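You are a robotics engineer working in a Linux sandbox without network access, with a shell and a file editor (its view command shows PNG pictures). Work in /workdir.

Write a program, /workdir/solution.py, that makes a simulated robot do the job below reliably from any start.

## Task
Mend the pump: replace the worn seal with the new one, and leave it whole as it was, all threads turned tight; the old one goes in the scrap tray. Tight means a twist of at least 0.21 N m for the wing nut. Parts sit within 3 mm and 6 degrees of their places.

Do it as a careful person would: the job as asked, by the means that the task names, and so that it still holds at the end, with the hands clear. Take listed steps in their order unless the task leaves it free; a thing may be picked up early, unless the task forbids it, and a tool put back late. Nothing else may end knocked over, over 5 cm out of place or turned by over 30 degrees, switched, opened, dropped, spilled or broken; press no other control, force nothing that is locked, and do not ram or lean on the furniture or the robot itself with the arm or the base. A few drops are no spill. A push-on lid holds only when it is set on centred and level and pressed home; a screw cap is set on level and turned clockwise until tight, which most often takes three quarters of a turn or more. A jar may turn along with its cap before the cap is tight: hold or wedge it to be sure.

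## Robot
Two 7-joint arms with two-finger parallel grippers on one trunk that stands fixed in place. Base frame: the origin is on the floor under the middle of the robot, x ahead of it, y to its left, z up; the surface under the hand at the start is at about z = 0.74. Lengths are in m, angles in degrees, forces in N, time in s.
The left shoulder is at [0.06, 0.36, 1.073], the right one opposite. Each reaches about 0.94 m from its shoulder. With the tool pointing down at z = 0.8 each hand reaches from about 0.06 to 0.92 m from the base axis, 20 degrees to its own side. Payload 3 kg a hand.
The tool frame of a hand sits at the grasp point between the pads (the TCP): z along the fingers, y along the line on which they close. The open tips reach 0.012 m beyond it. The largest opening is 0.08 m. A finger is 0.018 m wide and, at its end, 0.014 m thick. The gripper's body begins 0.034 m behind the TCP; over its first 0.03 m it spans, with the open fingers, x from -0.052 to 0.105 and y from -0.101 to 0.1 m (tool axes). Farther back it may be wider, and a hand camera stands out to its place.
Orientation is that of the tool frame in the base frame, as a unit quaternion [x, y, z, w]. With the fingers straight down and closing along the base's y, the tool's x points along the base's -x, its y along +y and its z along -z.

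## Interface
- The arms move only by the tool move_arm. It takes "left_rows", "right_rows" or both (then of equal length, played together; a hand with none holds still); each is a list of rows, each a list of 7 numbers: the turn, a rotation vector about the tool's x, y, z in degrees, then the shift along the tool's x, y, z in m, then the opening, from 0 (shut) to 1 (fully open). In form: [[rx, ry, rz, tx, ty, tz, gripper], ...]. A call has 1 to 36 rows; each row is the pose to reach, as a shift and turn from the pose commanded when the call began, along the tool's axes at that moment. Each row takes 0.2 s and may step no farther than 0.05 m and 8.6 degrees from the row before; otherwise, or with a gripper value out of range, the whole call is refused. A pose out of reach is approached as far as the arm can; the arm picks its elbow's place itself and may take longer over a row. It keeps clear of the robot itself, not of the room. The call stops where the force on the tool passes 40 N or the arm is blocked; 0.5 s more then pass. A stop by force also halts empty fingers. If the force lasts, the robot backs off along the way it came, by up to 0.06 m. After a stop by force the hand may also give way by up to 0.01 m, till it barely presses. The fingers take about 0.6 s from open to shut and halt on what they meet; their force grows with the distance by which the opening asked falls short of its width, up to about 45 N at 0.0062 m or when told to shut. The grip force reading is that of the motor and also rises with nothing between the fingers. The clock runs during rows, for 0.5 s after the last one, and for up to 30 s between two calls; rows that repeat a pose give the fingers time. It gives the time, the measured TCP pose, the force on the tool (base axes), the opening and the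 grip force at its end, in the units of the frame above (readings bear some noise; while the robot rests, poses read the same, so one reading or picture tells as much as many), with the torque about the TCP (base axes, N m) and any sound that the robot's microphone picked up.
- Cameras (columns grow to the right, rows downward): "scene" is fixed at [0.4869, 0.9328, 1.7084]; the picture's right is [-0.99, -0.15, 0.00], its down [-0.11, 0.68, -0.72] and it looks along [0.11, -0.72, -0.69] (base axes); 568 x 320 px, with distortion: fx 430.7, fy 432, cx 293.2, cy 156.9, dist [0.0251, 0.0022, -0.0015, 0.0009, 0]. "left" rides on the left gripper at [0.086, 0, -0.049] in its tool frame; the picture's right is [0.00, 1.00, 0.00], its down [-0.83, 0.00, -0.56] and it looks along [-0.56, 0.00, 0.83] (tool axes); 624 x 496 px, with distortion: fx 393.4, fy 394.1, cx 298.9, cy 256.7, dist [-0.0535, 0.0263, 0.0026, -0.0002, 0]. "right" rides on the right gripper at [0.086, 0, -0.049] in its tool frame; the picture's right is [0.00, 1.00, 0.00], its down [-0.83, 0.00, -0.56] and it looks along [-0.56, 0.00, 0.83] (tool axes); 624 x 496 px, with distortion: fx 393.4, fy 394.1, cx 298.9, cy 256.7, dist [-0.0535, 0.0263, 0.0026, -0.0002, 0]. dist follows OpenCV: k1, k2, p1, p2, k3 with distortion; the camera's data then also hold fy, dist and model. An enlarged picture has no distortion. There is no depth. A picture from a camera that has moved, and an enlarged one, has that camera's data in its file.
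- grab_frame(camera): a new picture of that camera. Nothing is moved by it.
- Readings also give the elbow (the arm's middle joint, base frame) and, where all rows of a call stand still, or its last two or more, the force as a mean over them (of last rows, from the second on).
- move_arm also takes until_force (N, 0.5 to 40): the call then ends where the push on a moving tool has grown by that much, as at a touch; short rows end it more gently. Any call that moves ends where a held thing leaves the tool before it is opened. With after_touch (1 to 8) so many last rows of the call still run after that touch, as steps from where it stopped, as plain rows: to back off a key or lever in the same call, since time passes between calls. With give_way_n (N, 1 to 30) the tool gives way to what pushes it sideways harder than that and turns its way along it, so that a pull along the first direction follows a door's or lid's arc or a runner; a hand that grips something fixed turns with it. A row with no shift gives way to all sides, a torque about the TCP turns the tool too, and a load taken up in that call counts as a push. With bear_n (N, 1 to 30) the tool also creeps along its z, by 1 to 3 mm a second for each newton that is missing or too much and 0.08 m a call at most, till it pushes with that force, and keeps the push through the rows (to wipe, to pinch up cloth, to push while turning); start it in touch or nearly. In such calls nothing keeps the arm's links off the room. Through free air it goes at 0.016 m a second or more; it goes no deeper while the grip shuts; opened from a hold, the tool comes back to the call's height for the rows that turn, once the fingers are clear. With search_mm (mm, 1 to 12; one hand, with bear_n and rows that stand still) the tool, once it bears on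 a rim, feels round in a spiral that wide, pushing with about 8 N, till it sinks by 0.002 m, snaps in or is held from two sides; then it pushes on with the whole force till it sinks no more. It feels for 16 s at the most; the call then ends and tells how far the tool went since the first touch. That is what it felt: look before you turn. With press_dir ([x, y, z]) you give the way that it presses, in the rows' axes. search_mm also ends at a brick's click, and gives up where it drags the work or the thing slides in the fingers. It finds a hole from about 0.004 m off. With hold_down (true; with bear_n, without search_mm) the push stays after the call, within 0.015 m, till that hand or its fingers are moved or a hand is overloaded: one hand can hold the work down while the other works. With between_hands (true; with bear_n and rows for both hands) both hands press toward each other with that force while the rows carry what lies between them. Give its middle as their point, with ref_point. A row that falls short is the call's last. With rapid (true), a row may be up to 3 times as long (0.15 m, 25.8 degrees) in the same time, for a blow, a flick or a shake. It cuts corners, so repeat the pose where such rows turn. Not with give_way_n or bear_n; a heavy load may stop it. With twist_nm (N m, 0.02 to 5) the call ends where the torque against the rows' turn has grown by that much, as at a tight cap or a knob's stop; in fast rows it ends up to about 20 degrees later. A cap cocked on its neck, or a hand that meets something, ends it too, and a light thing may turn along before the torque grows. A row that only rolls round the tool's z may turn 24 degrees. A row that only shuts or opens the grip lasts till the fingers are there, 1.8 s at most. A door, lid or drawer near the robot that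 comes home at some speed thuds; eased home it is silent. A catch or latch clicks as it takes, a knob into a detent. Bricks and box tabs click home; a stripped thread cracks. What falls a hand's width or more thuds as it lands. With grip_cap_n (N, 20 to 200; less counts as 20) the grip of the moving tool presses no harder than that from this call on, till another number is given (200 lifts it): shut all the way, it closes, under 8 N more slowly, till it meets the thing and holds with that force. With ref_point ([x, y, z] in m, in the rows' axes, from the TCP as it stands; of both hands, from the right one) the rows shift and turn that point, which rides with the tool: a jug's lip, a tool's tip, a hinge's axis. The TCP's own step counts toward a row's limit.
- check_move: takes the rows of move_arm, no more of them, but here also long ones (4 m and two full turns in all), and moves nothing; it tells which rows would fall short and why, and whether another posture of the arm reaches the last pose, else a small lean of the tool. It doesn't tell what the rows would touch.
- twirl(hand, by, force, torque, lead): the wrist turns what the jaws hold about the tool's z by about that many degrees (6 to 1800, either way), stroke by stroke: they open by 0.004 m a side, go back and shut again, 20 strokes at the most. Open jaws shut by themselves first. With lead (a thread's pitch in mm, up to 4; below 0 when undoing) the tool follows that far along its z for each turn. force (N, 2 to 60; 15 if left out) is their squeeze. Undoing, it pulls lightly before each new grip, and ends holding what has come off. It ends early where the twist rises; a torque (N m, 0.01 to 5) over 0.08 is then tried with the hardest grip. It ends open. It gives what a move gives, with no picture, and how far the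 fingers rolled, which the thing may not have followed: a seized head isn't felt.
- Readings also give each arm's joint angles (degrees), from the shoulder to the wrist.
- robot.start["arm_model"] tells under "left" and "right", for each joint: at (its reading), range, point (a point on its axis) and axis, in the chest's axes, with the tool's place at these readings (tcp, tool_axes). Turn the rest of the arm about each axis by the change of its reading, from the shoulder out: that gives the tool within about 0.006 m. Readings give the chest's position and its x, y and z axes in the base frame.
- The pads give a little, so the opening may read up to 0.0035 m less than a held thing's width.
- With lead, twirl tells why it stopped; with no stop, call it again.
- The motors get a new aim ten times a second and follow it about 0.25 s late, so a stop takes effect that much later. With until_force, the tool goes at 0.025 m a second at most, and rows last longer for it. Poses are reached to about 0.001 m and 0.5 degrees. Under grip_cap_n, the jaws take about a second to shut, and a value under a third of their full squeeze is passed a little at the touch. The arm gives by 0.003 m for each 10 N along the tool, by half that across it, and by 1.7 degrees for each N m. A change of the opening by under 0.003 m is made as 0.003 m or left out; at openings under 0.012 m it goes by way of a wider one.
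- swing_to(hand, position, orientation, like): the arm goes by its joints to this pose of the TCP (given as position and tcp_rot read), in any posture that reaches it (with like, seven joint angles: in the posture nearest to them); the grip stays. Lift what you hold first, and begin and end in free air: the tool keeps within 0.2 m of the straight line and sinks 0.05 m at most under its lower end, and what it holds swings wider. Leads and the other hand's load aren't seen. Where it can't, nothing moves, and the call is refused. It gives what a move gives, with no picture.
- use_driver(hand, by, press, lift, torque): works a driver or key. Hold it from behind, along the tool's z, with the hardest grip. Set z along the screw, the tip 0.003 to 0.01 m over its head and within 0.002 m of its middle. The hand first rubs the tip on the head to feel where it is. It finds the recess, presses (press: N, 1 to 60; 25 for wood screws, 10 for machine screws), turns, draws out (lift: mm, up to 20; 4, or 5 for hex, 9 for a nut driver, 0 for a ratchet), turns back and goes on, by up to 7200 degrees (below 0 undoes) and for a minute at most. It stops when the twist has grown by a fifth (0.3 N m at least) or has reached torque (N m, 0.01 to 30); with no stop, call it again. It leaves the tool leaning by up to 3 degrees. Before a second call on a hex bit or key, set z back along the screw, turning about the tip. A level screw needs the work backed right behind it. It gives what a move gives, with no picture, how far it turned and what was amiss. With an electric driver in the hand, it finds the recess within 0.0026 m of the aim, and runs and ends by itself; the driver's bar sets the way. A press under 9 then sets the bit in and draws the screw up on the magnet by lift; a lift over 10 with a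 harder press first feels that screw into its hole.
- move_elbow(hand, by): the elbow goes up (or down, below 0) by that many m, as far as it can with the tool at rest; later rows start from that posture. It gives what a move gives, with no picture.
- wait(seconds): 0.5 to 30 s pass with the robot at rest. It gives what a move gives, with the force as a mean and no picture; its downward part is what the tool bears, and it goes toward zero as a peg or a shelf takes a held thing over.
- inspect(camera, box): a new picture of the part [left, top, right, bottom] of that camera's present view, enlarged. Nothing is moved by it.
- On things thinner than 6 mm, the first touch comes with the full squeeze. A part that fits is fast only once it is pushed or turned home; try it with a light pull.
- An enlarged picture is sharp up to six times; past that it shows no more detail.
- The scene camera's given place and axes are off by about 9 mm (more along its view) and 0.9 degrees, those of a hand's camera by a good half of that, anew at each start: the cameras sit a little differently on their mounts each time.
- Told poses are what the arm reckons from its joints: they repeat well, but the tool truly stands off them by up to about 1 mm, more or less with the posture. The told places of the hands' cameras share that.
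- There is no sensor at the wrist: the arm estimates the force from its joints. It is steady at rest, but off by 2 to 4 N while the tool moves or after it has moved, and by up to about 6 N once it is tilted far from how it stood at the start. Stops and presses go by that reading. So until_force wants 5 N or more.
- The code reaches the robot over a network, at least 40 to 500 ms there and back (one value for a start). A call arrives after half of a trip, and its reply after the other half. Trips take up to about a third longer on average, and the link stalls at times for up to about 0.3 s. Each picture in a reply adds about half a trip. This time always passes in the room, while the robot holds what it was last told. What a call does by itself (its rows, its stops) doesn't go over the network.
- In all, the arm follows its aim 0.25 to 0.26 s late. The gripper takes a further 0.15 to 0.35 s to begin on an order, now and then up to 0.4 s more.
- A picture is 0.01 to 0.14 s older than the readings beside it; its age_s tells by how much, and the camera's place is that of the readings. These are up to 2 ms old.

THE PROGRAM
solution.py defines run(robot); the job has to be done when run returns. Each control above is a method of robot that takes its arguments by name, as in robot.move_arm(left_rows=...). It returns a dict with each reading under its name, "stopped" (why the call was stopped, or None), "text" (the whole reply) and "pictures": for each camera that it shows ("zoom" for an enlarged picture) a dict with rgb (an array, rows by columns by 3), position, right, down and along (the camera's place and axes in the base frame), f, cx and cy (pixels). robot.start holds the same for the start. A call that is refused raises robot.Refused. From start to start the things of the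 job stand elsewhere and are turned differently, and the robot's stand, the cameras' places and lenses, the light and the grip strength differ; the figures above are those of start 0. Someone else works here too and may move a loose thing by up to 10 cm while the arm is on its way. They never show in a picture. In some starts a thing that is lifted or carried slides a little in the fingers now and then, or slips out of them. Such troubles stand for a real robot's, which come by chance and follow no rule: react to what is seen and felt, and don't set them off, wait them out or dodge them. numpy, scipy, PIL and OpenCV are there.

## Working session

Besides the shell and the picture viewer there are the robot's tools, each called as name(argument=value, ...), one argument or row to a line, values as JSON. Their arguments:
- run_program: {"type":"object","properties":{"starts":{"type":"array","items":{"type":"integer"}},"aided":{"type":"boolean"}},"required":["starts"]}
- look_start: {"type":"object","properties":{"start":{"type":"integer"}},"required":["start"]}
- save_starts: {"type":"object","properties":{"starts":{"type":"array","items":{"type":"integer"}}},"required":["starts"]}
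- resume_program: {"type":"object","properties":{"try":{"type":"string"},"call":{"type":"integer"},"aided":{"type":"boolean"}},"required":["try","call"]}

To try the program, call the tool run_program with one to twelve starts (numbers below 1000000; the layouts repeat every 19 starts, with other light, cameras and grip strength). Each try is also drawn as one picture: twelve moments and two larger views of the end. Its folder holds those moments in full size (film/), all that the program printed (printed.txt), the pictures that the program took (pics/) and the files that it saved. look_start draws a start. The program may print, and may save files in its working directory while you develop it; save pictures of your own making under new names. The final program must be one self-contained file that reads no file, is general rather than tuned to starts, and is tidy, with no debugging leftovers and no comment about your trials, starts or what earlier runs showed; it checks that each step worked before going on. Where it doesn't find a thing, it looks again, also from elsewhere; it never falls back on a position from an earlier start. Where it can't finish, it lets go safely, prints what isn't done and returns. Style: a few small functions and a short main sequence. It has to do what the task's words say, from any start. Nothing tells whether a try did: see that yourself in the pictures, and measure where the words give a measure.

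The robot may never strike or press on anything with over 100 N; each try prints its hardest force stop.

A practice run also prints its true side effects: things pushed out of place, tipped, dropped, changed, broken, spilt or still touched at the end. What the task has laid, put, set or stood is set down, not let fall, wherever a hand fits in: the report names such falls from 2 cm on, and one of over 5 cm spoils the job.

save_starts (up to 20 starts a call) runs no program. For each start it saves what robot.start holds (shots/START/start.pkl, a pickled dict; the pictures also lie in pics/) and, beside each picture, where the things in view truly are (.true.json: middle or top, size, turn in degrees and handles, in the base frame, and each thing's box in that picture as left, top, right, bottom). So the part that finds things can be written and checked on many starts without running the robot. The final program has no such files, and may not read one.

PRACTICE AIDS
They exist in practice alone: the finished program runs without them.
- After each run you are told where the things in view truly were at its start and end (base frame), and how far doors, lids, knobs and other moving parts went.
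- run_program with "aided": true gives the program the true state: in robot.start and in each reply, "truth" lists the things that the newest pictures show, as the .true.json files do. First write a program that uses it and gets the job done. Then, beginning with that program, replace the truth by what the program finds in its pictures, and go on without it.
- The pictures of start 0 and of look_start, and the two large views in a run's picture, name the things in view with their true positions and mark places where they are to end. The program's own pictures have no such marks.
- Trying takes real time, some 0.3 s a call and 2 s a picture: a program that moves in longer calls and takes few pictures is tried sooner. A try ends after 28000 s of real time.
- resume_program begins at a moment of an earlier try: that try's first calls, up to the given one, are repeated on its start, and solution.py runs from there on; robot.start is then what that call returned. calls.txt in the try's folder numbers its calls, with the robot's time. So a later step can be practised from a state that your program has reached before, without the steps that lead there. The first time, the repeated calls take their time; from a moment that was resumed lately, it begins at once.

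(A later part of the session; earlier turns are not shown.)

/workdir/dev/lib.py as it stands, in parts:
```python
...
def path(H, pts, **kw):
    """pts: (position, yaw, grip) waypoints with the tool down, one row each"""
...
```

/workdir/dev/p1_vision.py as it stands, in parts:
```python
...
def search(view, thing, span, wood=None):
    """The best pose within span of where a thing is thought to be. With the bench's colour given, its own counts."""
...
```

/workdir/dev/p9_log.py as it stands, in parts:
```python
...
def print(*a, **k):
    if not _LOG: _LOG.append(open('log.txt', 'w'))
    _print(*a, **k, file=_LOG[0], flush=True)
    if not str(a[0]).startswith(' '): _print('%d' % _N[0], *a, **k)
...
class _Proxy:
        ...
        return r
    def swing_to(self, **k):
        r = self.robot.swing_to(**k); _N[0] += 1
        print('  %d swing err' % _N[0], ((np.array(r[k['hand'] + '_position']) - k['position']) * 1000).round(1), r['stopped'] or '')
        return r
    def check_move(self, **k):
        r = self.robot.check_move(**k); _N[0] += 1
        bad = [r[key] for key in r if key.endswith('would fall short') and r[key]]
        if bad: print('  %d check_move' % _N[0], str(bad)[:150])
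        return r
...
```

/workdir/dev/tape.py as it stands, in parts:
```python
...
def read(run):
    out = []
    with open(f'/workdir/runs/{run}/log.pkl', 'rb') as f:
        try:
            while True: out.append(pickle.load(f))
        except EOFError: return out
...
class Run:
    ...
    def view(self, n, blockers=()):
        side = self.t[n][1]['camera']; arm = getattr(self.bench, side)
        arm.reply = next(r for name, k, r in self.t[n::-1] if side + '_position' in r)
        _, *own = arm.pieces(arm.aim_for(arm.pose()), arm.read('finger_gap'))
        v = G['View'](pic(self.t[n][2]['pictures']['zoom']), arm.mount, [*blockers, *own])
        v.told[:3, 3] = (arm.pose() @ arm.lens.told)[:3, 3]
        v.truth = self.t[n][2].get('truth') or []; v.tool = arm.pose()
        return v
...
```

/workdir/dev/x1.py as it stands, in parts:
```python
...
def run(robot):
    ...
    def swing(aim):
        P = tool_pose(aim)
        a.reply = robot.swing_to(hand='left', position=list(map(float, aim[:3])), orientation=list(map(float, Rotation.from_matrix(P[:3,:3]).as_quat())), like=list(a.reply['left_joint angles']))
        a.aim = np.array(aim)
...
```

run_program(
  starts=[5,7,8,11,12,18],
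  aided=true,
)

```text
start 5: the program ran to its end; ended at 1729 s after 834 calls; force stops 0; side effects: none; picture: runs/041_start5/film.png
truly, at the start (base frame, m): new seal middle [0.511, 0.159, 0.747], turned 53.0 degrees; three eared casing middle [0.626, 0.21, 0.823], turned -90.0 degrees; impeller retainer middle [0.625, 0.21, 0.828], turned -90.0 degrees; wing nut middle [0.676, 0.21, 0.826], turned -90.0 degrees; wing nut middle [0.603, 0.256, 0.826], turned -90.0 degrees; wing nut middle [0.603, 0.164, 0.826], turned -90.0 degrees; scrap top [0.62, -0.009, 0.744], turned 46.0 degrees; scrap tray middle [0.62, -0.009, 0.751], turned 46.0 degrees
truly, at the end (base frame, m): new seal middle [0.625, 0.21, 0.796], turned 25.0 degrees; three eared casing middle [0.626, 0.21, 0.823], turned -89.0 degrees; impeller retainer middle [0.625, 0.21, 0.828], turned -92.0 degrees; wing nut middle [0.676, 0.21, 0.826], turned -9.0 degrees; wing nut middle [0.603, 0.256, 0.826], turned 48.0 degrees; wing nut middle [0.603, 0.164, 0.826], turned 21.0 degrees; worn seal middle [0.622, -0.007, 0.751], turned 167.0 degrees; scrap top [0.62, -0.009, 0.744], turned 46.0 degrees
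86 inject wing nut 2 at row 6 of 17 [0.493 0.113 0.779] 
89 Trying again: the wing nut 2 left the fingers
169 found wing nut 2 [525. 145. 748.] tilt 82 in 80 calls TRUE [0.526, 0.144, 0.748] yaw 114.0 tilt 81
207 found wing nut 2 [419. 146. 747.] tilt 90 in 24 calls TRUE [0.419, 0.146, 0.746] yaw 124.0 tilt 90
293 inject worn seal at row 7 of 14 [ 0.621 -0.006  0.781] 
296 Trying again: the worn seal left the fingers
316 found worn seal [621.  82. 747.] tilt 0 in 20 calls TRUE [0.621, 0.081, 0.747] yaw -97.0 tilt 0
327 inject worn seal at row 0 of 8 [0.621 0.012 0.785] 
330 Trying again: the worn seal left the fingers
350 found worn seal [622.  81. 747.] tilt 0 in 20 calls TRUE [0.621, 0.08, 0.747] yaw -97.0 tilt 0
375 inject new seal at row 4 of 11 [0.625 0.211 0.857] 
378 Trying again: the new seal left the fingers
405 found new seal [563. 186. 753.] tilt 1 in 27 calls TRUE [0.563, 0.185, 0.753] yaw 50.0 tilt 0
417 inject new seal at row 4 of 12 [0.403 0.102 0.781] 
420 Trying again: the new seal left the fingers
441 found new seal [476. 140. 751.] tilt 90 in 21 calls TRUE [0.476, 0.139, 0.751] yaw 96.0 tilt 90
476 found new seal [391.  89. 752.] tilt 91 in 22 calls TRUE [0.391, 0.088, 0.751] yaw 70.0 tilt 90
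511 found new seal [345.  91. 747.] tilt 0 in 19 calls TRUE [0.345, 0.09, 0.747] yaw 22.0 tilt 0
595 inject wing nut 3 at row 3 of 14 [0.648 0.281 0.848] 
598 Trying again: the wing nut 3 left the fingers
624 found wing nut 3 [620. 354. 748.] tilt 0 in 26 calls TRUE [0.62, 0.354, 0.748] yaw -16.0 tilt 0
627 Trying again: the left hand did not get to its aim: out of reach
643 found wing nut 3 [620. 355. 748.] tilt 0 in 16 calls TRUE [0.62, 0.354, 0.748] yaw -16.0 tilt 0
725 found wing nut 2 [347. 110. 748.] tilt 0 in 18 calls TRUE [0.346, 0.109, 0.748] yaw 69.0 tilt 0
832 The pump is mended and the worn seal is in the tray.

start 7: the program ran to its end; ended at 5167 s after 3220 calls; force stops 0; side effects: none; picture: runs/041_start7/film.png
truly, at the start (base frame, m): new seal middle [0.772, 0.233, 0.747], turned 15.0 degrees; three eared casing middle [0.726, 0.11, 0.823], turned -90.0 degrees; wing nut middle [0.776, 0.11, 0.826], turned -90.0 degrees; wing nut middle [0.703, 0.156, 0.826], turned -90.0 degrees; wing nut middle [0.703, 0.064, 0.826], turned -90.0 degrees; scrap top [0.785, -0.14, 0.744], turned -90.0 degrees
truly, at the end (base frame, m): new seal middle [0.725, 0.11, 0.796], turned -178.0 degrees; three eared casing middle [0.726, 0.11, 0.823], turned -89.0 degrees; wing nut middle [0.776, 0.11, 0.826], turned 145.0 degrees; wing nut middle [0.417, 0.192, 0.746], turned -110.0 degrees; wing nut middle [0.703, 0.064, 0.826], turned -20.0 degrees; worn seal middle [0.756, -0.112, 0.751], turned 136.0 degrees; scrap top [0.785, -0.14, 0.744], turned -90.0 degrees
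746] yaw -109.0 tilt 90
2451 found wing nut 1 [416. 191. 747.] tilt 89 in 45 calls TRUE [0.417, 0.192, 0.746] yaw -109.0 tilt 90
2477 found wing nut 1 [417. 191. 746.] tilt 89 in 12 calls TRUE [0.417, 0.192, 0.746] yaw -111.0 tilt 90
2505 found wing nut 1 [416. 191. 747.] tilt 89 in 12 calls TRUE [0.416, 0.193, 0.746] yaw -110.0 tilt 90
2505 Trying again: the wing nut 1 cannot be taken as needed
2520 found wing nut 1 [416. 191. 747.] tilt 89 in 15 calls TRUE [0.416, 0.193, 0.746] yaw -110.0 tilt 90
2576 found wing nut 1 [416. 191. 747.] tilt 88 in 40 calls TRUE [0.417, 0.192, 0.746] yaw -109.0 tilt 90
2604 found wing nut 1 [417. 190. 747.] tilt 89 in 15 calls TRUE [0.417, 0.192, 0.746] yaw -110.0 tilt 90
2635 found wing nut 1 [417. 191. 746.] tilt 89 in 14 calls TRUE [0.417, 0.192, 0.746] yaw -110.0 tilt 90
2665 found wing nut 1 [416. 191. 747.] tilt 90 in 14 calls TRUE [0.416, 0.192, 0.746] yaw -109.0 tilt 90
2729 found wing nut 1 [416. 191. 747.] tilt 88 in 47 calls TRUE [0.417, 0.193, 0.746] yaw -110.0 tilt 90
2759 found wing nut 1 [416. 191. 746.] tilt 89 in 17 calls TRUE [0.417, 0.192, 0.746] yaw -110.0 tilt 90
2800 found wing nut 1 [417. 190. 747.] tilt 92 in 28 calls TRUE [0.417, 0.192, 0.746] yaw -110.0 tilt 90
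2838 found wing nut 1 [418. 189. 746.] tilt 93 in 24 calls TRUE [0.418, 0.191, 0.746] yaw -110.0 tilt 90
2838 Trying again: the wing nut 1 cannot be taken as needed
2860 found wing nut 1 [418. 190. 747.] tilt 93 in 22 calls TRUE [0.418, 0.191, 0.746] yaw -110.0 tilt 90
2897 found wing nut 1 [417. 191. 747.] tilt 93 in 23 calls TRUE [0.417, 0.192, 0.746] yaw -110.0 tilt 90
2935 found wing nut 1 [417. 190. 747.] tilt 93 in 25 calls TRUE [0.417, 0.192, 0.746] yaw -110.0 tilt 90
3057 found wing nut 1 [417. 191. 747.] tilt 89 in 108 calls TRUE [0.417, 0.192, 0.746] yaw -109.0 tilt 90
3105 found wing nut 1 [418. 190. 747.] tilt 92 in 34 calls TRUE [0.418, 0.192, 0.746] yaw -111.0 tilt 90
3136 found wing nut 1 [417. 191. 747.] tilt 89 in 17 calls TRUE [0.417, 0.192, 0.746] yaw -109.0 tilt 90
3162 found wing nut 1 [417. 190. 747.] tilt 88 in 13 calls TRUE [0.417, 0.192, 0.746] yaw -111.0 tilt 90
3187 found wing nut 1 [417. 191. 747.] tilt 90 in 11 calls TRUE [0.417, 0.192, 0.746] yaw -110.0 tilt 90
3218 found wing nut 1 [417. 190. 747.] tilt 89 in 15 calls TRUE [0.417, 0.192, 0.746] yaw -110.0 tilt 90
3218 Trying again: the wing nut 1 cannot be taken as needed
3218 Stopped because too many troubles with the wing nut 1. Not done: screw_on wing nut 1

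start 8: the program ran to its end; ended at 2315 s after 2387 calls; force stops 1, the hardest at 40 N; side effects: none; picture: runs/041_start8/film.png
truly, at the start (base frame, m): new seal middle [0.677, -0.128, 0.747], turned 56.0 degrees; three eared casing middle [0.726, 0.01, 0.823], turned -90.0 degrees; wing nut middle [0.776, 0.01, 0.826], turned -90.0 degrees; wing nut middle [0.703, 0.056, 0.826], turned -90.0 degrees; wing nut middle [0.703, -0.036, 0.826], turned -90.0 degrees; scrap top [0.785, -0.24, 0.744], turned -90.0 degrees
truly, at the end (base frame, m): new seal middle [0.725, 0.01, 0.796], turned -44.0 degrees; vaned impeller middle [0.725, 0.01, 0.812], turned 87.0 degrees; three eared casing middle [0.537, 0.121, 0.77], turned -156.0 degrees; impeller retainer middle [0.725, 0.01, 0.828], turned -55.0 degrees; wing nut middle [0.705, 0.19, 0.748], turned -20.0 degrees; wing nut middle [0.544, 0.05, 0.748], turned -20.0 degrees; wing nut middle [0.545, -0.03, 0.748], turned -20.0 degrees; worn seal middle [0.787, -0.239, 0.751], turned 55.0 degrees; scrap top [0.785, -0.24, 0.744], turned -90.0 degrees
167 inject worn seal at row 6 of 16 [0.551 0.011 0.781] 
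170 Trying again: the worn seal left the fingers
187 found worn seal [620.   8. 747.] tilt 0 in 17 calls TRUE [0.62, 0.008, 0.747] yaw -89.0 tilt 0
240 inject worn seal at row 0 of 9 [0.53  0.01  0.781] 
243 Trying again: the worn seal left the fingers
259 found worn seal [620.   8. 747.] tilt 0 in 16 calls TRUE [0.62, 0.008, 0.747] yaw -89.0 tilt 0
607 inject new seal at row 3 of 9 [ 0.505 -0.25   0.775] 
610 Trying again: the new seal left the fingers
620 found new seal [ 560. -207.  747.] tilt 0 in 10 calls TRUE [0.559, -0.207, 0.747] yaw 51.0 tilt 0
1581 Trying again: the new seal cannot be taken as needed
1596 found new seal [ 426. -229.  747.] tilt 0 in 15 calls TRUE [0.425, -0.229, 0.747] yaw 110.0 tilt 0
1724 inject new seal at row 1 of 9 [ 0.425 -0.23   0.782] 
1727 Trying again: the new seal left the fingers
1743 found new seal [ 423. -229.  747.] tilt 0 in 16 calls TRUE [0.422, -0.229, 0.747] yaw -47.0 tilt 0
2014 inject impeller at row 10 of 18 [ 0.708 -0.005  0.862] 
2017 Trying again: the impeller left the fingers
2045 found impeller [651. -55. 755.] tilt 12 in 28 calls TRUE [0.651, -0.055, 0.755] yaw -90.0 tilt 12
2087 inject retainer at row 4 of 15 [ 0.665 -0.023  0.833] 
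2090 Trying again: the retainer left the fingers
2117 found retainer [612. -44. 746.] tilt 0 in 27 calls TRUE [0.612, -0.045, 0.747] yaw -86.0 tilt 0
2127 Trying again: the retainer sits askew in the fingers
2129 inject retainer at row 4 of 15 [ 0.615 -0.051  0.791] thud
2132 Trying again: the retainer left the fingers
2158 found retainer [600. -23. 750.] tilt 86 in 26 calls TRUE [0.6, -0.022, 0.749] yaw -166.0 tilt 86
2182 found retainer [456.  39. 750.] tilt 90 in 10 calls TRUE [0.456, 0.039, 0.749] yaw 158.0 tilt 90
2208 found retainer [430.  49. 746.] tilt 0 in 12 calls TRUE [0.429, 0.049, 0.747] yaw -58.0 tilt 0
2242 inject casing at row 13 of 19 [0.725 0.01  0.891] 
2245 Trying again: the casing left the fingers
2385 Stopped because the casing is nowhere to be seen. Not done: slide_on casing; screw_on wing nut 3; screw_on wing nut 2; screw_on wing nut 1

start 11: the program ran to its end; ended at 1950 s after 1228 calls; force stops 0; side effects: none; picture: runs/041_start11/film.png
truly, at the start (base frame, m): new seal middle [0.657, 0.157, 0.747], turned 103.0 degrees; three eared casing middle [0.726, 0.01, 0.823], turned -90.0 degrees; wing nut middle [0.776, 0.01, 0.826], turned -90.0 degrees; wing nut middle [0.703, 0.056, 0.826], turned -90.0 degrees; wing nut middle [0.703, -0.036, 0.826], turned -90.0 degrees; scrap top [0.601, -0.11, 0.744], turned -14.0 degrees; scrap tray middle [0.601, -0.11, 0.751], turned -14.0 degrees
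truly, at the end (base frame, m): new seal middle [0.657, 0.157, 0.747], turned 103.0 degrees; vaned impeller middle [0.562, -0.064, 0.771], turned -86.0 degrees; three eared casing middle [0.506, 0.25, 0.771], turned -91.0 degrees; impeller retainer middle [0.547, 0.104, 0.747], turned -145.0 degrees; wing nut middle [0.724, 0.19, 0.748], turned -20.0 degrees; wing nut middle [0.565, 0.051, 0.748], turned -7.0 degrees; wing nut middle [0.505, -0.01, 0.748], turned -19.0 degrees; worn seal middle [0.587, -0.047, 0.747], turned -124.0 degrees; scrap top [0.601, -0.11, 0.744], turned -14.0 degrees
58 inject wing nut 1 at row 14 of 19 [0.546 0.05  0.772] 
61 Trying again: the wing nut 1 left the fingers
94 found wing nut 1 [566.  50. 748.] tilt 0 in 33 calls TRUE [0.565, 0.051, 0.748] yaw -7.0 tilt 0
170 inject retainer at row 5 of 15 [0.605 0.076 0.78 ] 
173 Trying again: the retainer left the fingers
199 found retainer [638.  47. 749.] tilt 90 in 26 calls TRUE [0.638, 0.047, 0.749] yaw -77.0 tilt 90
230 found retainer [547. 104. 746.] tilt 0 in 18 calls TRUE [0.547, 0.104, 0.747] yaw -145.0 tilt 0
242 inject impeller at row 10 of 17 [ 0.486 -0.09   0.787] 
245 Trying again: the impeller left the fingers
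595 found impeller [562. -65. 771.] tilt 0 in 350 calls TRUE [0.562, -0.064, 0.771] yaw -86.0 tilt 0
604 inject worn seal at row 6 of 13 [ 0.602 -0.111  0.782] 
607 Trying again: the worn seal left the fingers
695 found worn seal [587. -47. 747.] tilt 0 in 88 calls TRUE [0.587, -0.047, 0.747] yaw -124.0 tilt 180
695 Trying again: no hand can get at the worn seal
756 found worn seal [588. -48. 748.] tilt 179 in 61 calls TRUE [0.587, -0.047, 0.747] yaw -124.0 tilt 180
756 Trying again: no hand can get at the worn seal
820 found worn seal [588. -48. 747.] tilt 0 in 64 calls TRUE [0.587, -0.047, 0.747] yaw -124.0 tilt 180
820 Trying again: no hand can get at the worn seal
895 found worn seal [588. -48. 747.] tilt 0 in 75 calls TRUE [0.587, -0.047, 0.747] yaw -124.0 tilt 180
895 Trying again: no hand can get at the worn seal
959 found worn seal [588. -48. 747.] tilt 179 in 64 calls TRUE [0.587, -0.047, 0.747] yaw -124.0 tilt 180
959 Trying again: no hand can get at the worn seal
1026 found worn seal [588. -48. 747.] tilt 179 in 67 calls TRUE [0.587, -0.047, 0.747] yaw -124.0 tilt 180
1026 Trying again: no hand can get at the worn seal
1088 found worn seal [588. -48. 747.] tilt 0 in 62 calls TRUE [0.587, -0.047, 0.747] yaw -124.0 tilt 180
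1088 Trying again: no hand can get at the worn seal
1148 found worn seal [588. -48. 747.] tilt 0 in 60 calls TRUE [0.587, -0.047, 0.747] yaw -124.0 tilt 180
1148 Trying again: no hand can get at the worn seal
1226 found worn seal [588. -48. 747.] tilt 0 in 78 calls TRUE [0.587, -0.047, 0.747] yaw -124.0 tilt 180
1226 Trying again: no hand can get at the worn seal
1226 Stopped because too many troubles with the worn seal. Not done: scrap worn seal; slide_on new seal; slide_on impeller; press_on retainer; slide_on casing; screw_on wing nut 3; screw_on wing nut 2; screw_on wing nut 1

start 12: the program ran to its end; ended at 1813 s after 1172 calls; force stops 0; side effects: none; picture: runs/041_start12/film.png
truly, at the start (base frame, m): new seal middle [0.655, -0.117, 0.747], turned -174.0 degrees; three eared casing middle [0.676, 0.01, 0.823], turned -90.0 degrees; wing nut middle [0.726, 0.01, 0.826], turned -90.0 degrees; wing nut middle [0.653, 0.056, 0.826], turned -90.0 degrees; wing nut middle [0.653, -0.036, 0.826], turned -90.0 degrees; scrap top [0.735, -0.24, 0.744], turned -90.0 degrees; scrap tray middle [0.735, -0.24, 0.751], turned -90.0 degrees
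truly, at the end (base frame, m): new seal middle [0.412, -0.271, 0.751], turned 33.0 degrees; vaned impeller middle [0.575, 0.211, 0.749], turned -92.0 degrees; three eared casing middle [0.435, -0.19, 0.771], turned -91.0 degrees; impeller retainer middle [0.495, 0.11, 0.747], turned -88.0 degrees; wing nut middle [0.655, 0.19, 0.748], turned -20.0 degrees; wing nut middle [0.495, 0.05, 0.748], turned -20.0 degrees; wing nut middle [0.495, -0.03, 0.748], turned -20.0 degrees; worn seal middle [0.737, -0.236, 0.751], turned 62.0 degrees; scrap top [0.735, -0.24, 0.744], turned -90.0 degrees
169 Trying again: the worn seal left the fingers
181 found worn seal [500.  -3. 747.] tilt 0 in 12 calls TRUE [0.5, -0.003, 0.747] yaw -131.0 tilt 0
359 inject worn seal at row 14 of 30 [ 0.627 -0.164  0.782] 
362 Trying again: the worn seal left the fingers
383 found worn seal [ 589. -141.  747.] tilt 0 in 21 calls TRUE [0.588, -0.141, 0.747] yaw 49.0 tilt 0
393 inject worn seal at row 5 of 11 [ 0.737 -0.238  0.778] 
396 Trying again: the worn seal left the fingers
415 found worn seal [ 676. -199.  747.] tilt 0 in 19 calls TRUE [0.676, -0.199, 0.747] yaw 37.0 tilt 0
464 inject new seal at row 0 of 14 [ 0.622 -0.109  0.807] 
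467 Trying again: the new seal left the fingers
493 found new seal [ 595. -167.  747.] tilt 0 in 26 calls TRUE [0.595, -0.168, 0.747] yaw -134.0 tilt 0
609 inject new seal at row 8 of 14 [0.675 0.011 0.858] 
612 Trying again: the new seal left the fingers
1170 Stopped because the new seal is nowhere to be seen. Not done: slide_on new seal; slide_on impeller; press_on retainer; slide_on casing; screw_on wing nut 3; screw_on wing nut 2; screw_on wing nut 1

start 18: the program ran to its end; ended at 1551 s after 718 calls; force stops 0; side effects: none; picture: runs/041_start18/film.png
truly, at the start (base frame, m): new seal middle [0.712, 0.161, 0.747], turned -147.0 degrees; three eared casing middle [0.626, 0.11, 0.823], turned -90.0 degrees; wing nut middle [0.676, 0.11, 0.826], turned -90.0 degrees; wing nut middle [0.603, 0.156, 0.826], turned -90.0 degrees; wing nut middle [0.603, 0.064, 0.826], turned -90.0 degrees; scrap top [0.6, -0.091, 0.744], turned 92.0 degrees; scrap tray middle [0.6, -0.091, 0.751], turned 92.0 degrees
truly, at the end (base frame, m): new seal middle [0.625, 0.11, 0.796], turned -153.0 degrees; three eared casing middle [0.626, 0.11, 0.823], turned -89.0 degrees; wing nut middle [0.676, 0.11, 0.826], turned 150.0 degrees; wing nut middle [0.603, 0.156, 0.826], turned 30.0 degrees; wing nut middle [0.603, 0.064, 0.826], turned 32.0 degrees; worn seal middle [0.597, -0.093, 0.755], turned -36.0 degrees; scrap top [0.6, -0.091, 0.744], turned 92.0 degrees
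113 inject wing nut 3 at row 10 of 15 [0.606 0.29  0.772] 
116 Trying again: the wing nut 3 left the fingers
147 found wing nut 3 [615. 269. 748.] tilt 0 in 31 calls TRUE [0.613, 0.269, 0.748] yaw -18.0 tilt 0
156 inject casing at row 8 of 19 [0.502 0.276 0.815] 
159 Trying again: the casing left the fingers
172 found casing [538. 227. 771.] tilt 0 in 13 calls TRUE [0.537, 0.227, 0.771] yaw -96.0 tilt 0
215 inject impeller at row 3 of 17 [0.535 0.028 0.805] 
218 Trying again: the impeller left the fingers
248 found impeller [558.  54. 755.] tilt 0 in 30 calls TRUE [0.557, 0.054, 0.755] yaw -96.0 tilt 0
272 inject worn seal at row 9 of 14 [ 0.602 -0.09   0.778] 
275 Trying again: the worn seal left the fingers
293 found worn seal [598. -93. 756.] tilt 90 in 18 calls TRUE [0.597, -0.093, 0.755] yaw -36.0 tilt 90
303 inject new seal at row 4 of 13 [0.649 0.288 0.781] 
306 Trying again: the new seal left the fingers
324 found new seal [728. 259. 751.] tilt 91 in 18 calls TRUE [0.726, 0.258, 0.751] yaw 127.0 tilt 90
352 found new seal [608. 331. 747.] tilt 0 in 13 calls TRUE [0.607, 0.331, 0.747] yaw 163.0 tilt 0
361 inject new seal at row 7 of 16 [0.622 0.154 0.858] 
364 Trying again: the new seal left the fingers
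393 found new seal [617. 214. 747.] tilt 0 in 29 calls TRUE [0.616, 0.214, 0.747] yaw 168.0 tilt 0
434 inject retainer at row 0 of 15 [0.517 0.049 0.792] 
437 Trying again: the retainer left the fingers
464 found retainer [446.  11. 746.] tilt 0 in 27 calls TRUE [0.445, 0.011, 0.747] yaw -90.0 tilt 0
473 inject retainer at row 5 of 15 [0.576 0.083 0.843] 
476 Trying again: the retainer left the fingers
511 found retainer [526.  58. 746.] tilt 0 in 35 calls TRUE [0.525, 0.057, 0.747] yaw -93.0 tilt 0
716 The pump is mended and the worn seal is in the tray.
```

```bash
cd /workdir/runs; grep -v "^  [0-9]* [0-9]*s \|check_move\|swing err" 041_start7/log.txt | awk '{print}' | cut -c1-230 | sed -n '/inject/,$p' | grep -v "spot \(casing\|impeller\|wing nut [23]\)" | head -120
```

```text
inject wing nut 3 at row 8 of 15 [0.705 0.289 0.788] 
Trying again: the wing nut 3 left the fingers
  115 hunt wing nut 3 from [0.7045 0.2885 0.774 ] yaw -19.9 tilt 0
    127 scan wing nut 3 span 0.12  tiles 10: 0.45 [0.7124 0.2554 0.757 ] yaw 29.5 tilt 179;
    129 confirm wing nut 3 [0.7171 0.2545 0.749 ] yaw 25.3 tilt 179 [0.42 0.32] TRUE [0.717, 0.256, 0.748] yaw -16.0 tilt 0
    131 confirm wing nut 3 [0.7172 0.2543 0.7507] yaw 23.2 tilt 179 [0.28 0.44] TRUE [0.717, 0.256, 0.748] yaw -16.0 tilt 0
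    144 scan wing nut 3 span 0.12  tiles 11: 0.70 [0.7174 0.2529 0.74  ] yaw -15.7 tilt 0;
    146 confirm wing nut 3 [0.7173 0.2535 0.741 ] yaw -15.5 tilt 1 [0.7  0.45] TRUE [0.717, 0.256, 0.748] yaw -16.0 tilt 0
found wing nut 3 [717. 254. 748.] tilt 0 in 31 calls TRUE [0.717, 0.256, 0.748] yaw -16.0 tilt 0
    161 spot retainer span 0.008 agree 0.81 [0.725  0.1082 0.822 ] yaw -0.2 tilt 0 moved [ 0.4 -0.1  0. ] TRUE [0.725, 0.11, 0.828] yaw -90.0 tilt 0
inject retainer at row 2 of 15 [0.644 0.153 0.804] thud
Trying again: the retainer left the fingers
  171 hunt retainer from [0.6443 0.1526 0.7894] yaw 0.0 tilt 0
    196 scan retainer span 0.12  tiles 23: 0.78 [0.6822 0.1321 0.754 ] yaw -0.3 tilt 2; 0.78 [0.6821 0.1317 0.754 ] yaw 0.6 tilt 1; 0.48 [0.5211 0.0588 0.749 ] yaw 90.8 tilt 84; 0.48 [0.7532 0.0452 0.7545] yaw -21.7 tilt 90;
    198 confirm retainer [0.6795 0.1322 0.757 ] yaw -1.6 tilt 1 [0.78 0.79] TRUE [0.68, 0.134, 0.763] yaw -89.0 tilt 0
    198 confirm retainer [0.6795 0.132  0.7689] yaw -1.6 tilt 179 [0.71 0.68] TRUE [0.68, 0.134, 0.763] yaw -89.0 tilt 0
found retainer [680. 132. 764.] tilt 1 in 27 calls TRUE [0.68, 0.134, 0.763] yaw -89.0 tilt 0
    200 grasp retainer [0.6795 0.1322 0.757 ] yaw -1.6 tilt 1 left [   0.6795    0.1321    0.7744  -11.4357  -38.3305 -196.6123] opening 0.0270
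    203 spot retainer span 0.008 agree 0.81 [0.6791 0.1322 0.757 ] yaw -1.6 tilt 1 moved [-0.4 -0.   0. ] TRUE [0.68, 0.134, 0.763] yaw -89.0 tilt 0
    215 spot retainer span 0.008 agree 0.77 [0.5442 0.2077 0.74  ] yaw 175.0 tilt 0 moved [-0.4 -0.6  0. ] TRUE [0.544, 0.209, 0.747] yaw 87.0 tilt 0
    225 spot worn seal span 0.004 agree 0.62 [0.7243 0.1083 0.789 ] yaw -0.2 tilt 0 moved [-0.3  0.   0. ] TRUE [0.724, 0.11, 0.796] yaw -83.0 tilt 0
    233 spot worn seal span 0.008 agree 0.61 [0.7243 0.1085 0.789 ] yaw -0.2 tilt 0 moved [-0.1  0.2  0. ] TRUE [0.724, 0.11, 0.796] yaw -83.0 tilt 0
    244 spot worn seal span 0.008 agree 0.65 [0.4846 0.1078 0.74  ] yaw -0.3 tilt 0 moved [-0.3 -0.4  0. ] TRUE [0.485, 0.109, 0.747] yaw -88.0 tilt 0
    372 grasp worn seal [0.4846 0.1078 0.74  ] yaw -0.3 tilt 0 left [  0.4846   0.1078   0.7565  -0.      -0.     -15.3039] opening 0.0329
    374 spot worn seal span 0.008 agree 0.66 [0.4844 0.108  0.74  ] yaw -0.3 tilt 0 moved [-0.2  0.2  0. ] TRUE [0.485, 0.109, 0.747] yaw -88.0 tilt 0
    385 spot worn seal span 0.008 agree 0.63 [0.4243 0.1058 0.74  ] yaw -5.0 tilt 0 moved [-0.2 -2.4  0. ] TRUE [0.424, 0.107, 0.747] yaw -89.0 tilt 0
    499 grasp worn seal [0.4243 0.1058 0.74  ] yaw -5.0 tilt 0 right [  0.4243   0.1058   0.7594  13.704   37.5792 -20.0354] opening 0.0329
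    502 spot worn seal span 0.008 agree 0.89 [0.4238 0.1064 0.74  ] yaw -5.0 tilt 0 moved [-0.4  0.6  0. ] TRUE [0.424, 0.107, 0.747] yaw -89.0 tilt 0
inject worn seal at row 24 of 34 [ 0.749 -0.118  0.792] 
Trying again: the worn seal left the fingers
  512 hunt worn seal from [ 0.75   -0.1155  0.7725] yaw 123.5 tilt 9
    530 scan worn seal span 0.12  tiles 16: 0.55 [ 0.7138 -0.0702  0.752 ] yaw 131.4 tilt 89;
    532 confirm worn seal [ 0.714  -0.07    0.7512] yaw 131.9 tilt 91 [0.54 0.62] TRUE [0.72, -0.064, 0.751] yaw -49.0 tilt 90
    532 confirm worn seal [ 0.7251 -0.0603  0.7516] yaw 131.5 tilt 87 [0.48 0.28] TRUE [0.72, -0.064, 0.751] yaw -49.0 tilt 90
found worn seal [719. -65. 751.] tilt 91 in 20 calls TRUE [0.72, -0.064, 0.751] yaw -49.0 tilt 90
    535 grasp worn seal [ 0.714  -0.07    0.7512] yaw 131.9 tilt 91 right [  0.7192  -0.0654   0.7535  -0.      -0.     -18.4903] opening 0.0331
    537 spot worn seal span 0.008 agree 0.57 [ 0.7137 -0.0694  0.7512] yaw 132.1 tilt 91 moved [-0.3  0.6  0. ] TRUE [0.72, -0.064, 0.751] yaw -49.0 tilt 90
inject worn seal at row 2 of 9 [ 0.784 -0.135  0.782] 
Trying again: the worn seal left the fingers
  547 hunt worn seal from [ 0.783  -0.1417  0.7789] yaw 170.5 tilt 91
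    561 scan worn seal span 0.12  tiles 12: 0.63 [ 0.7562 -0.1132  0.744 ] yaw 159.6 tilt 2;
    563 confirm worn seal [ 0.7556 -0.1134  0.7439] yaw 158.6 tilt 1 [0.58 0.74] TRUE [0.756, -0.112, 0.751] yaw 136.0 tilt 0
    563 confirm worn seal [ 0.7555 -0.1133  0.7594] yaw 158.3 tilt 180 [0.41 0.52] TRUE [0.756, -0.112, 0.751] yaw 136.0 tilt 0
found worn seal [ 756. -113.  751.] tilt 1 in 16 calls TRUE [0.756, -0.112, 0.751] yaw 136.0 tilt 0
    565 grasp new seal [0.7726 0.2315 0.74  ] yaw 0.0 tilt 0 left [  0.7726   0.2315   0.7565  -0.      -0.     -75.    ] opening 0.0329
    568 spot new seal span 0.008 agree 0.89 [0.7724 0.231  0.74  ] yaw 0.0 tilt 0 moved [-0.2 -0.5  0. ] TRUE [0.772, 0.233, 0.747] yaw 15.0 tilt 0
inject new seal at row 0 of 12 [0.749 0.17  0.819] 
Trying again: the new seal left the fingers
  577 hunt new seal from [0.7487 0.1698 0.8026] yaw 27.5 tilt 0
    610 scan new seal span 0.12  tiles 31: 0.81 [0.8022 0.2239 0.752 ] yaw -82.0 tilt 89; 0.41 [0.8227 0.0972 0.752 ] yaw -16.6 tilt 90; 0.40 [0.8327 0.0943 0.752 ] yaw -16.2 tilt 90;
    612 confirm new seal [0.8013 0.2236 0.7532] yaw -82.4 tilt 89 [0.79 0.33] TRUE [0.794, 0.225, 0.751] yaw 98.0 tilt 90
    612 confirm new seal [0.7871 0.2217 0.7523] yaw -82.4 tilt 90 [0.76 0.66] TRUE [0.794, 0.225, 0.751] yaw 98.0 tilt 90
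found new seal [794. 223. 752.] tilt 90 in 35 calls TRUE [0.794, 0.225, 0.751] yaw 98.0 tilt 90
    614 grasp new seal [0.7871 0.2217 0.7523] yaw -82.4 tilt 90 left [ 0.794   0.2226  0.7561 -1.3207  9.9124  7.589 ] opening 0.0329
    616 spot new seal span 0.008 agree 0.69 [0.7871 0.2216 0.7523] yaw -82.3 tilt 90 moved [ 0.1 -0.1  0. ] TRUE [0.794, 0.225, 0.751] yaw 98.0 tilt 90
  626 hunt new seal from [0.7449 0.3082 0.74  ] yaw -110.0 tilt 0
    639 scan new seal span 0.12  tiles 11: 0.69 [0.7586 0.3028 0.752 ] yaw -109.8 tilt 90;
    641 confirm new seal [0.7581 0.3027 0.7532] yaw -109.4 tilt 88 [0.71 0.28] TRUE [0.752, 0.307, 0.751] yaw 70.0 tilt 90
    641 confirm new seal [0.745  0.3077 0.7515] yaw -109.7 tilt 91 [0.76 0.8 ] TRUE [0.752, 0.307, 0.751] yaw 70.0 tilt 90
found new seal [752. 305. 751.] tilt 91 in 15 calls TRUE [0.752, 0.307, 0.751] yaw 70.0 tilt 90
    642 grasp new seal [0.745  0.3077 0.7515] yaw -109.7 tilt 91 left [   0.7516    0.3054    0.7562    6.68     18.8514 -199.5119] opening 0.0330
    645 spot new seal span 0.008 agree 0.84 [0.7448 0.3083 0.7515] yaw -109.8 tilt 91 moved [-0.2  0.5  0. ] TRUE [0.752, 0.307, 0.751] yaw 70.0 tilt 90
inject new seal at row 1 of 7 [0.705 0.328 0.775] 
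Trying again: the new seal left the fingers
  657 hunt new seal from [0.7048 0.3279 0.7662] yaw 146.7 tilt 31
    670 scan new seal span 0.12  tiles 11: 0.73 [0.7494 0.3237 0.752 ] yaw 18.6 tilt 90;
    672 confirm new seal [0.7497 0.3237 0.7514] yaw 19.0 tilt 91 [0.72 0.78] TRUE [0.752, 0.318, 0.751] yaw -161.0 tilt 90
    672 confirm new seal [0.7545 0.3097 0.7514] yaw 21.0 tilt 88 [0.59 0.48] TRUE [0.752, 0.318, 0.751] yaw -161.0 tilt 90
found new seal [752. 317. 751.] tilt 91 in 15 calls TRUE [0.752, 0.318, 0.751] yaw -161.0 tilt 90
    673 grasp new seal [0.7497 0.3237 0.7514] yaw 19.0 tilt 91 left [  0.752    0.317    0.7566  37.8936  12.8091 -71.3234] opening 0.0330
    675 spot new seal span 0.008 agree 0.78 [0.7495 0.3232 0.7514] yaw 18.9 tilt 91 moved [-0.3 -0.5  0. ] TRUE [0.752, 0.318, 0.751] yaw -161.0 tilt 90
  685 hunt new seal from [0.7045 0.3285 0.74  ] yaw 52.9 tilt 0
    697 scan new seal span 0.12  tiles 10: 0.88 [0.7086 0.3254 0.74  ] yaw 59.9 tilt 1; 0.39 [0.7178 0.1027 0.801 ] yaw 129.9 tilt 89;
    699 confirm new seal [0.7085 0.3255 0.74  ] yaw 60.2 tilt 0 [0.88 0.9 ] TRUE [0.708, 0.327, 0.747] yaw -176.0 tilt 0
    699 confirm new seal [0.7082 0.3255 0.7554] yaw 60.1 tilt 179 [0.68 0.69] TRUE [0.708, 0.327, 0.747] yaw -176.0 tilt 0
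found new seal [708. 325. 747.] tilt 0 in 14 calls TRUE [0.708, 0.327, 0.747] yaw -176.0 tilt 0
    700 grasp new seal [0.7085 0.3255 0.74  ] yaw 60.2 tilt 0 left [  0.7085   0.3255   0.7565  -0.      -0.     -14.7628] opening 0.0329
    702 spot new seal span 0.008 agree 0.88 [0.7083 0.3254 0.74  ] yaw 60.2 tilt 0 moved [-0.2 -0.   0. ] TRUE [0.708, 0.327, 0.747] yaw -176.0 tilt 0
    709 held new seal agree 0.68 [ 0.     -0.0005  0.0169] yaw 105.0 tilt 180 TRUE [0.724, 0.11, 0.848] yaw -178.0 tilt 0
    709 hold changed [-0.48 -0.13 -0.36] yaw 0.0
    715 spot new seal span 0.004 agree 0.79 [0.7244 0.1085 0.789 ] yaw 54.9 tilt 0 moved [-0.2  0.2  0. ] TRUE [0.725, 0.11, 0.796] yaw -178.0 tilt 0
    716 grasp impeller [0.6249 0.3078 0.74  ] yaw -1.6 tilt 0 left [  0.6249   0.3078   0.7615  -0.      -0.     -16.5814] opening 0.0280
inject impeller at row 8 of 15 [0.724 0.108 0.862] thud
Trying again: the impeller left the fingers
  727 hunt impeller from [0.7242 0.1081 0.8407] yaw 0.1 tilt 0
    754 scan impeller span 0.12  tiles 25: 0.40 [0.6775 0.2002 0.7475] yaw -159.2 tilt 7;
    756 confirm impeller [0.6787 0.2012 0.7444] yaw -168.6 tilt 7 [0.58 0.55] TRUE [0.679, 0.204, 0.753] yaw -78.0 tilt 7
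found impeller [679. 202. 753.] tilt 7 in 29 calls TRUE [0.679, 0.204, 0.753] yaw -78.0 tilt 7
    758 grasp impeller [0.6787 0.2012 0.7444] yaw -168.6 tilt 7 left [   0.6787    0.2028    0.7671   -9.478     3.1888 -108.5949] opening 0.0283
    772 grasp impeller [0.5248 0.2875 0.74  ] yaw -82.4 tilt 0 left [  0.5248   0.2875   0.7615  -0.      -0.     -22.3775] opening 0.0280
    781 held impeller agree 0.60 [ 0.     -0.0005  0.0215] yaw -119.9 tilt 180 TRUE [0.724, 0.109, 0.85] yaw 30.0 tilt 0
    781 hold changed [ 0.46 -0.27  0.01] yaw -0.1
    788 grasp retainer [0.5442 0.2077 0.74  ] yaw 175.0 tilt 0 left [  0.5442   0.2077   0.7545  -0.      -0.     -19.9946] opening 0.0270
    790 spot retainer span 0.008 agree 0.83 [0.5446 0.2077 0.74  ] yaw 175.0 tilt 0 moved [ 0.4 -0.   0. ] TRUE [0.544, 0.209, 0.747] yaw 87.0 tilt 0
inject retainer at row 9 of 15 [0.724 0.108 0.855] 
Trying again: the retainer left the fingers
  799 hunt retainer from [0.7239 0.1084 0.8405] yaw 174.9 tilt 0
    824 scan retainer span 0.12  tiles 23: 0.60 [0.6352 0.1558 0.749 ] yaw -146.8 tilt 90; 0.53 [0.8355 0.1116 0.749 ] yaw -179.6 tilt 90; 0.49 [0.7409 0.163  0.7545] yaw -162.3 tilt 91; 0.49 [0.7155 0.1083 0.8335] yaw 166.9 tilt 
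    826 confirm retainer [0.6339 0.155  0.7511] yaw -147.5 tilt 90 [0.49 0.52] TRUE [0.631, 0.163, 0.749] yaw -135.0 tilt 86
    826 confirm retainer [0.6272 0.1663 0.7499] yaw -140.1 tilt 99 [0.41 0.61] TRUE [0.631, 0.163, 0.749] yaw -135.0 tilt 86
found retainer [631. 161. 749.] tilt 99 in 27 calls TRUE [0.631, 0.163, 0.749] yaw -135.0 tilt 86
    829 grasp retainer [0.6272 0.1663 0.7499] yaw -140.1 tilt 99 left [ 0.6311  0.1611  0.7537  0.     -0.      6.5122] opening 0.0294
    831 spot retainer span 0.008 agree 0.61 [0.6279 0.1662 0.7499] yaw -140.2 tilt 99 moved [ 0.7 -0.1  0. ] TRUE [0.631, 0.163, 0.749] yaw -135.0 tilt 86
  841 hunt retainer from [0.5248 0.2081 0.74  ] yaw -169.1 tilt 0
    855 scan retainer span 0.12  tiles 12: 0.53 [0.5226 0.1956 0.749 ] yaw 159.3 tilt 91;
    857 confirm retainer [0.5219 0.1957 0.7488] yaw 159.4 tilt 90 [0.38 0.64] TRUE [0.524, 0.203, 0.749] yaw 160.0 tilt 90
    857 confirm retainer [0.5259 0.2063 0.75  ] yaw 159.8 tilt 90 [0.32 0.63] TRUE [0.524, 0.203, 0.749] yaw 160.0 tilt 90
found retainer [524. 202. 749.] tilt 90 in 16 calls TRUE [0.524, 0.203, 0.749] yaw 160.0 tilt 90
    859 grasp retainer [0.5219 0.1957 0.7488] yaw 159.4 tilt 90 left [   0.5242    0.2018    0.7566  -18.7233    7.0312 -110.5826] opening 0.0270
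    861 spot retainer span 0.008 agree 0.81 [0.5219 0.1951 0.7488] yaw 160.3 tilt 90 moved [-0.  -0.6  0. ] TRUE [0.524, 0.203, 0.749] yaw 160.0 tilt 90
  871 hunt retainer from [0.4243 0.2082 0.74  ] yaw -106.8 tilt 0
    883 scan retainer span 0.12  tiles 10: 0.79 [0.4287 0.2047 0.74  ] yaw -108.0 tilt 1;
    885 confirm retainer [0.4281 0.2047 0.7398] yaw -112.2 tilt 1 [0.59 0.8 ] TRUE [0.428, 0.206, 0.747] yaw -45.0 tilt 0
    885 confirm retainer [0.4282 0.2046 0.7517] yaw -112.0 tilt 179 [0.56 0.72] TRUE [0.428, 0.206, 0.747] yaw -45.0 tilt 0
found retainer [428. 205. 746.] tilt 0 in 14 calls TRUE [0.428, 0.206, 0.747] yaw -45.0 tilt 0
    886 grasp retainer [0.4281 0.2047 0.74  ] yaw -112.2 tilt 0 left [  0.4281   0.2047   0.7545  -0.      -0.     -22.2168] opening 0.0270
    891 spot retainer span 0.008 agree 0.81 [0.4287 0.2044 0.74  ] yaw -112.2 tilt 0 moved [ 0.5 -0.3  0. ] TRUE [0.428, 0.206, 0.747] yaw -45.0 tilt 0
    898 held retainer agree 0.53 [ 0.     -0.0004  0.0143] yaw -90.0 tilt 180 TRUE [0.724, 0.11, 0.847] yaw -42.0 tilt 0
    898 hold changed [0.44 0.   0.21] yaw -0.0
    909 spot retainer span 0.004 agree 0.82 [0.7252 0.1085 0.822 ] yaw -110.0 tilt 0 moved [0.6 0.2 0. ] TRUE [0.725, 0.11, 0.828] yaw -42.0 tilt 0
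```

```bash
cd /workdir/runs; for r in 041_start*; do echo $r; grep check_move $r/log.txt | sed 's/^ *[0-9]* check_move//; s/row [0-9, ]*//g; s/short by[^;)]*//' | sort | uniq -c | sort -rn | head -5; done; awk '$1>=186 && $1<=240' 041_start8/log.txt | cut -c1-200 | head -12
```

```text
041_start11
041_start12
    138  ['(: the arm would meet the other arm; ; no clear posture reaches the last pose from here)']
     27  ['(: the arm would meet the other arm; ; no clear posture reaches the last pose from here; it does wi
     26  ['(: the arm would meet the other arm; ; no clear posture reaches the last pose from here; it does with
     22  ['(: the arm would meet the other arm; ; no clear posture reaches the last pose from here; it does with 
     18  ['(: the arm would meet the other arm; ; no clear posture reaches the last pose from here; it does w
041_start18
041_start5
041_start7
    140  ['(: the arm would meet the other arm; ; no clear posture reaches the last pose from here)']
     27  ['(: the arm would meet the other arm; ; no clear posture reaches the last pose from here; it does wi
     25  ['(: the arm would meet the other arm; ; no clear posture reaches the last pose from here; it does with 
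     18  ['(: the arm would meet the other arm; ; no clear posture reaches the last pose from here; it does with
      8  ['(: the arm would meet the other arm; ; no clear posture reaches the last pose from here; it does w
041_start8
    866  ['(: the arm would meet the other arm; ; no clear posture reaches the last pose from here)']
    183  ['(: the arm would meet the other arm; ; no clear posture reaches the last pose from here; it does with 
    131  ['(: the arm would meet the other arm; ; no clear posture reaches the last pose from here; it does wi
    107  ['(: the arm would meet the other arm; ; no clear posture reaches the last pose from here; it does with
     92  ['(: the arm would meet the other arm; ; no clear posture reaches the last pose from here; it does w
  186 544s l travel<lookout n14 [ 0.6078 -0.0365  0.9299] [ 0.   0.  74.8] F [2.5, -0.1, -0.4] Tz 0.22 gap 0.0799  
    187 confirm worn seal [0.6199 0.0081 0.7399] yaw 1.1 tilt 1 [0.67 0.72] TRUE [0.62, 0.008, 0.747] yaw -89.0 tilt 0
    187 confirm worn seal [0.6198 0.0079 0.7551] yaw 1.4 tilt 179 [0.53 0.5 ] TRUE [0.62, 0.008, 0.747] yaw -89.0 tilt 0
  188 check_move ['row 2, 3, 4 (row 2: the arm would meet the other arm; short by 0.033 m and 1.0 degrees; no clear posture reaches the last pose from here; it does wi
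  189 check_move ['row 2, 3, 4 (row 2: the arm would meet the other arm; short by 0.033 m and 2.0 degrees; no clear posture reaches the last pose from here)']
  190 check_move ['row 2, 3, 4 (row 2: the arm would meet the other arm; short by 0.033 m and 0.0 degrees; no clear posture reaches the last pose from here; it does wi
  191 check_move ['row 2, 3, 4 (row 2: the arm would meet the other arm; short by 0.031 m and 1.0 degrees; no clear posture reaches the last pose from here; it does wi
  192 check_move ['row 2, 3, 4 (row 2: the arm would meet the other arm; short by 0.031 m and 2.0 degrees; no clear posture reaches the last pose from here; it does wi
  193 check_move ['row 3, 4 (row 3: the arm would meet the other arm; short by 0.186 m and 6.0 degrees; no clear posture reaches the last pose from here)']
  194 check_move ['row 2, 3, 4 (row 2: the arm would meet the other arm; short by 0.012 m and 0.0 degrees; no clear posture reaches the last pose from here; it does wi
  195 check_move ['row 2, 3, 4 (row 2: the arm would meet the other arm; short by 0.024 m and 1.0 degrees; no clear posture reaches the last pose from here)']
  196 check_move ['row 3, 4 (row 3: the arm would meet the other arm; short by 0.186 m and 11.0 degrees; no clear posture reaches the last pose from here; it does with
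```

```bash
cd /workdir/dev; python3 - <<'E'
from tape import *
import glob,os
for d in sorted(glob.glob('/workdir/runs/041_*')):
    t=read(os.path.basename(d))
    out=[n for n,(name,k,r) in enumerate(t) if name!='check_move' and 'out of reach' in r.get('text','')]
    sw=[n for n,(name,k,r) in enumerate(t) if name=='swing_to' and k['position'][2]>1.05]
    cm=[re.sub(r'row [\d, ]+|short by.*','',r['text'])[:90] for n,(name,k,r) in enumerate(t) if name=='check_move' and 'fall short' in r['text'] and 'other arm' not in r['text']]
    from collections import Counter
    print(d[-12:],'resets',len(sw),sw[:12],Counter(cm))
    for n in out[:3]: print('    ',n,t[n][2]['left_joint angles'],re.search('.*out of reach.*',t[n][2]['text'])[0][:200])
    del t
E
awk '$1>=622 && $1<=628' ../runs/041_start5/log.txt | cut -c1-200;  grep "grasp wing nut 1\|found wing nut 1\|inject wing nut 1" ../runs/041_start7/log.txt | head -14 | cut -c1-200
```

```text
/041_start11 resets 10 [263, 816, 823, 858, 865, 962, 997, 1151, 1184, 1191] Counter()
/041_start12 resets 0 [] Counter()
/041_start18 resets 3 [119, 176, 350] Counter()
s/041_start5 resets 7 [92, 201, 210, 253, 480, 495, 515] Counter()
     627 [-38.3, 36.1, 32.2, 146.4, -4.3, -32.7, -208.5] left hand out of reach, approached as far as the arm can: row 11 (row 11: joint 6, 7 at its end (1 is at the shoulder); short by 0.021 m and 1.0 degrees)
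s/041_start7 resets 36 [889, 1164, 1192, 1221, 1276, 1307, 1337, 1388, 1403, 1431, 1484, 1544] Counter({'right hand would fall short: (: joint 1, 2 at its end (1 is at the shoulder); ': 4, 'right hand would fall short: (: joint 1, 7 at its end (1 is at the shoulder); ': 2, 'right hand would fall short: (: joint 1 at its end (1 is at the shoulder); ': 1})
s/041_start8 resets 2 [1857, 1976] Counter({'left hand would fall short: (: joint 1 at its end (1 is at the shoulder); ': 6, 'left hand would fall short: (: joint 1, 2 at its end (1 is at the shoulder); ': 2, 'left hand would fall short: (: joint 1, 2, 7 at its end (1 is at the shoulder); ': 2})
    622 scan wing nut 3 span 0.12  tiles 22: 0.72 [0.6203 0.3545 0.7397] yaw -15.6 tilt 1; 0.64 [0.7058 0.2196 0.7499] yaw -41.3 tilt 116; 0.51 [0.741  0.2002 0.7463] yaw -18.0 tilt 91; 0.45 [0.698  0
  623 1243s l travel<lookout n14 [0.6094 0.3113 0.9295] [-0.3  0.  74.8] F [-0.6, -2.7, 2.8] Tz 0.15 gap 0.0796  
    624 confirm wing nut 3 [0.6197 0.3542 0.7406] yaw -15.4 tilt 1 [0.69 0.75] TRUE [0.62, 0.354, 0.748] yaw -16.0 tilt 0
    625 grasp wing nut 3 [0.6197 0.3542 0.7397] yaw -15.4 tilt 0 left [   0.6197    0.3542    0.7566  -10.6026  -38.5692 -195.3709] opening 0.0222
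  626 1254s l travel<take n36 [0.5942 0.3513 0.8278] [  -8.7  -30.  -135.6] F [-0.6, -1.4, 2.0] Tz 0.01 gap 0.0222  
  627 1257s l travel<take n12 [0.5907 0.3641 0.8157] [ -11.2  -38.2 -195.8] F [-0.7, -2.0, 2.3] Tz 0.11 gap 0.0222  
  627 hunt wing nut 3 from [0.6197 0.3542 0.7397] yaw -15.4 tilt 0
  628 1265s l travel<lookout n36 [0.5447 0.3533 0.9896] [-0.1  0.2  0.1] F [0.2, -1.2, 1.4] Tz -0.14 gap 0.08  
    1074 grasp wing nut 1 [0.5444 0.1481 0.74  ] yaw -19.9 tilt 0 left [  0.5444   0.1481   0.754   -0.      -0.     -19.943 ] opening 0.0222
inject wing nut 1 at row 13 of 19 [0.703 0.155 0.852] thud
found wing nut 1 [634. 213. 746.] tilt 121 in 30 calls TRUE [0.634, 0.214, 0.745] yaw -178.0 tilt 119
    1116 grasp wing nut 1 [0.6347 0.2052 0.7508] yaw -178.0 tilt 121 left [  0.6344   0.2125   0.755   -0.      -0.     -87.7619] opening 0.0380
found wing nut 1 [515. 211. 747.] tilt 89 in 14 calls TRUE [0.516, 0.212, 0.746] yaw -110.0 tilt 90
    1143 grasp wing nut 1 [0.5233 0.2084 0.7473] yaw -108.8 tilt 89 left [  0.5152   0.2111   0.7575  -6.4215 -18.9411 -18.7279] opening 0.0381
found wing nut 1 [516. 211. 746.] tilt 89 in 13 calls TRUE [0.516, 0.212, 0.746] yaw -110.0 tilt 90
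    1161 grasp wing nut 1 [0.5237 0.2083 0.7461] yaw -110.0 tilt 89 left [  0.5157   0.2112   0.754   -0.      -0.     -19.9517] opening 0.0380
found wing nut 1 [417. 211. 746.] tilt 89 in 12 calls TRUE [0.417, 0.212, 0.746] yaw -109.0 tilt 90
    1189 grasp wing nut 1 [0.4253 0.2083 0.7456] yaw -109.6 tilt 89 left [  0.4173   0.2112   0.7535  -0.      -0.     -19.6491] opening 0.0380
found wing nut 1 [413. 212. 746.] tilt 118 in 13 calls TRUE [0.413, 0.214, 0.745] yaw -109.0 tilt 119
    1218 grasp wing nut 1 [0.4198 0.2098 0.7495] yaw -109.8 tilt 118 left [  0.4127   0.2123   0.754   -0.      -0.     -19.6629] opening 0.0380
found wing nut 1 [412. 212. 745.] tilt 118 in 10 calls TRUE [0.412, 0.213, 0.745] yaw -110.0 tilt 119
    1244 grasp wing nut 1 [0.4186 0.2097 0.7494] yaw -110.6 tilt 118 left [  0.4116   0.2123   0.7538  -0.      -0.     -20.4635] opening 0.0380
```

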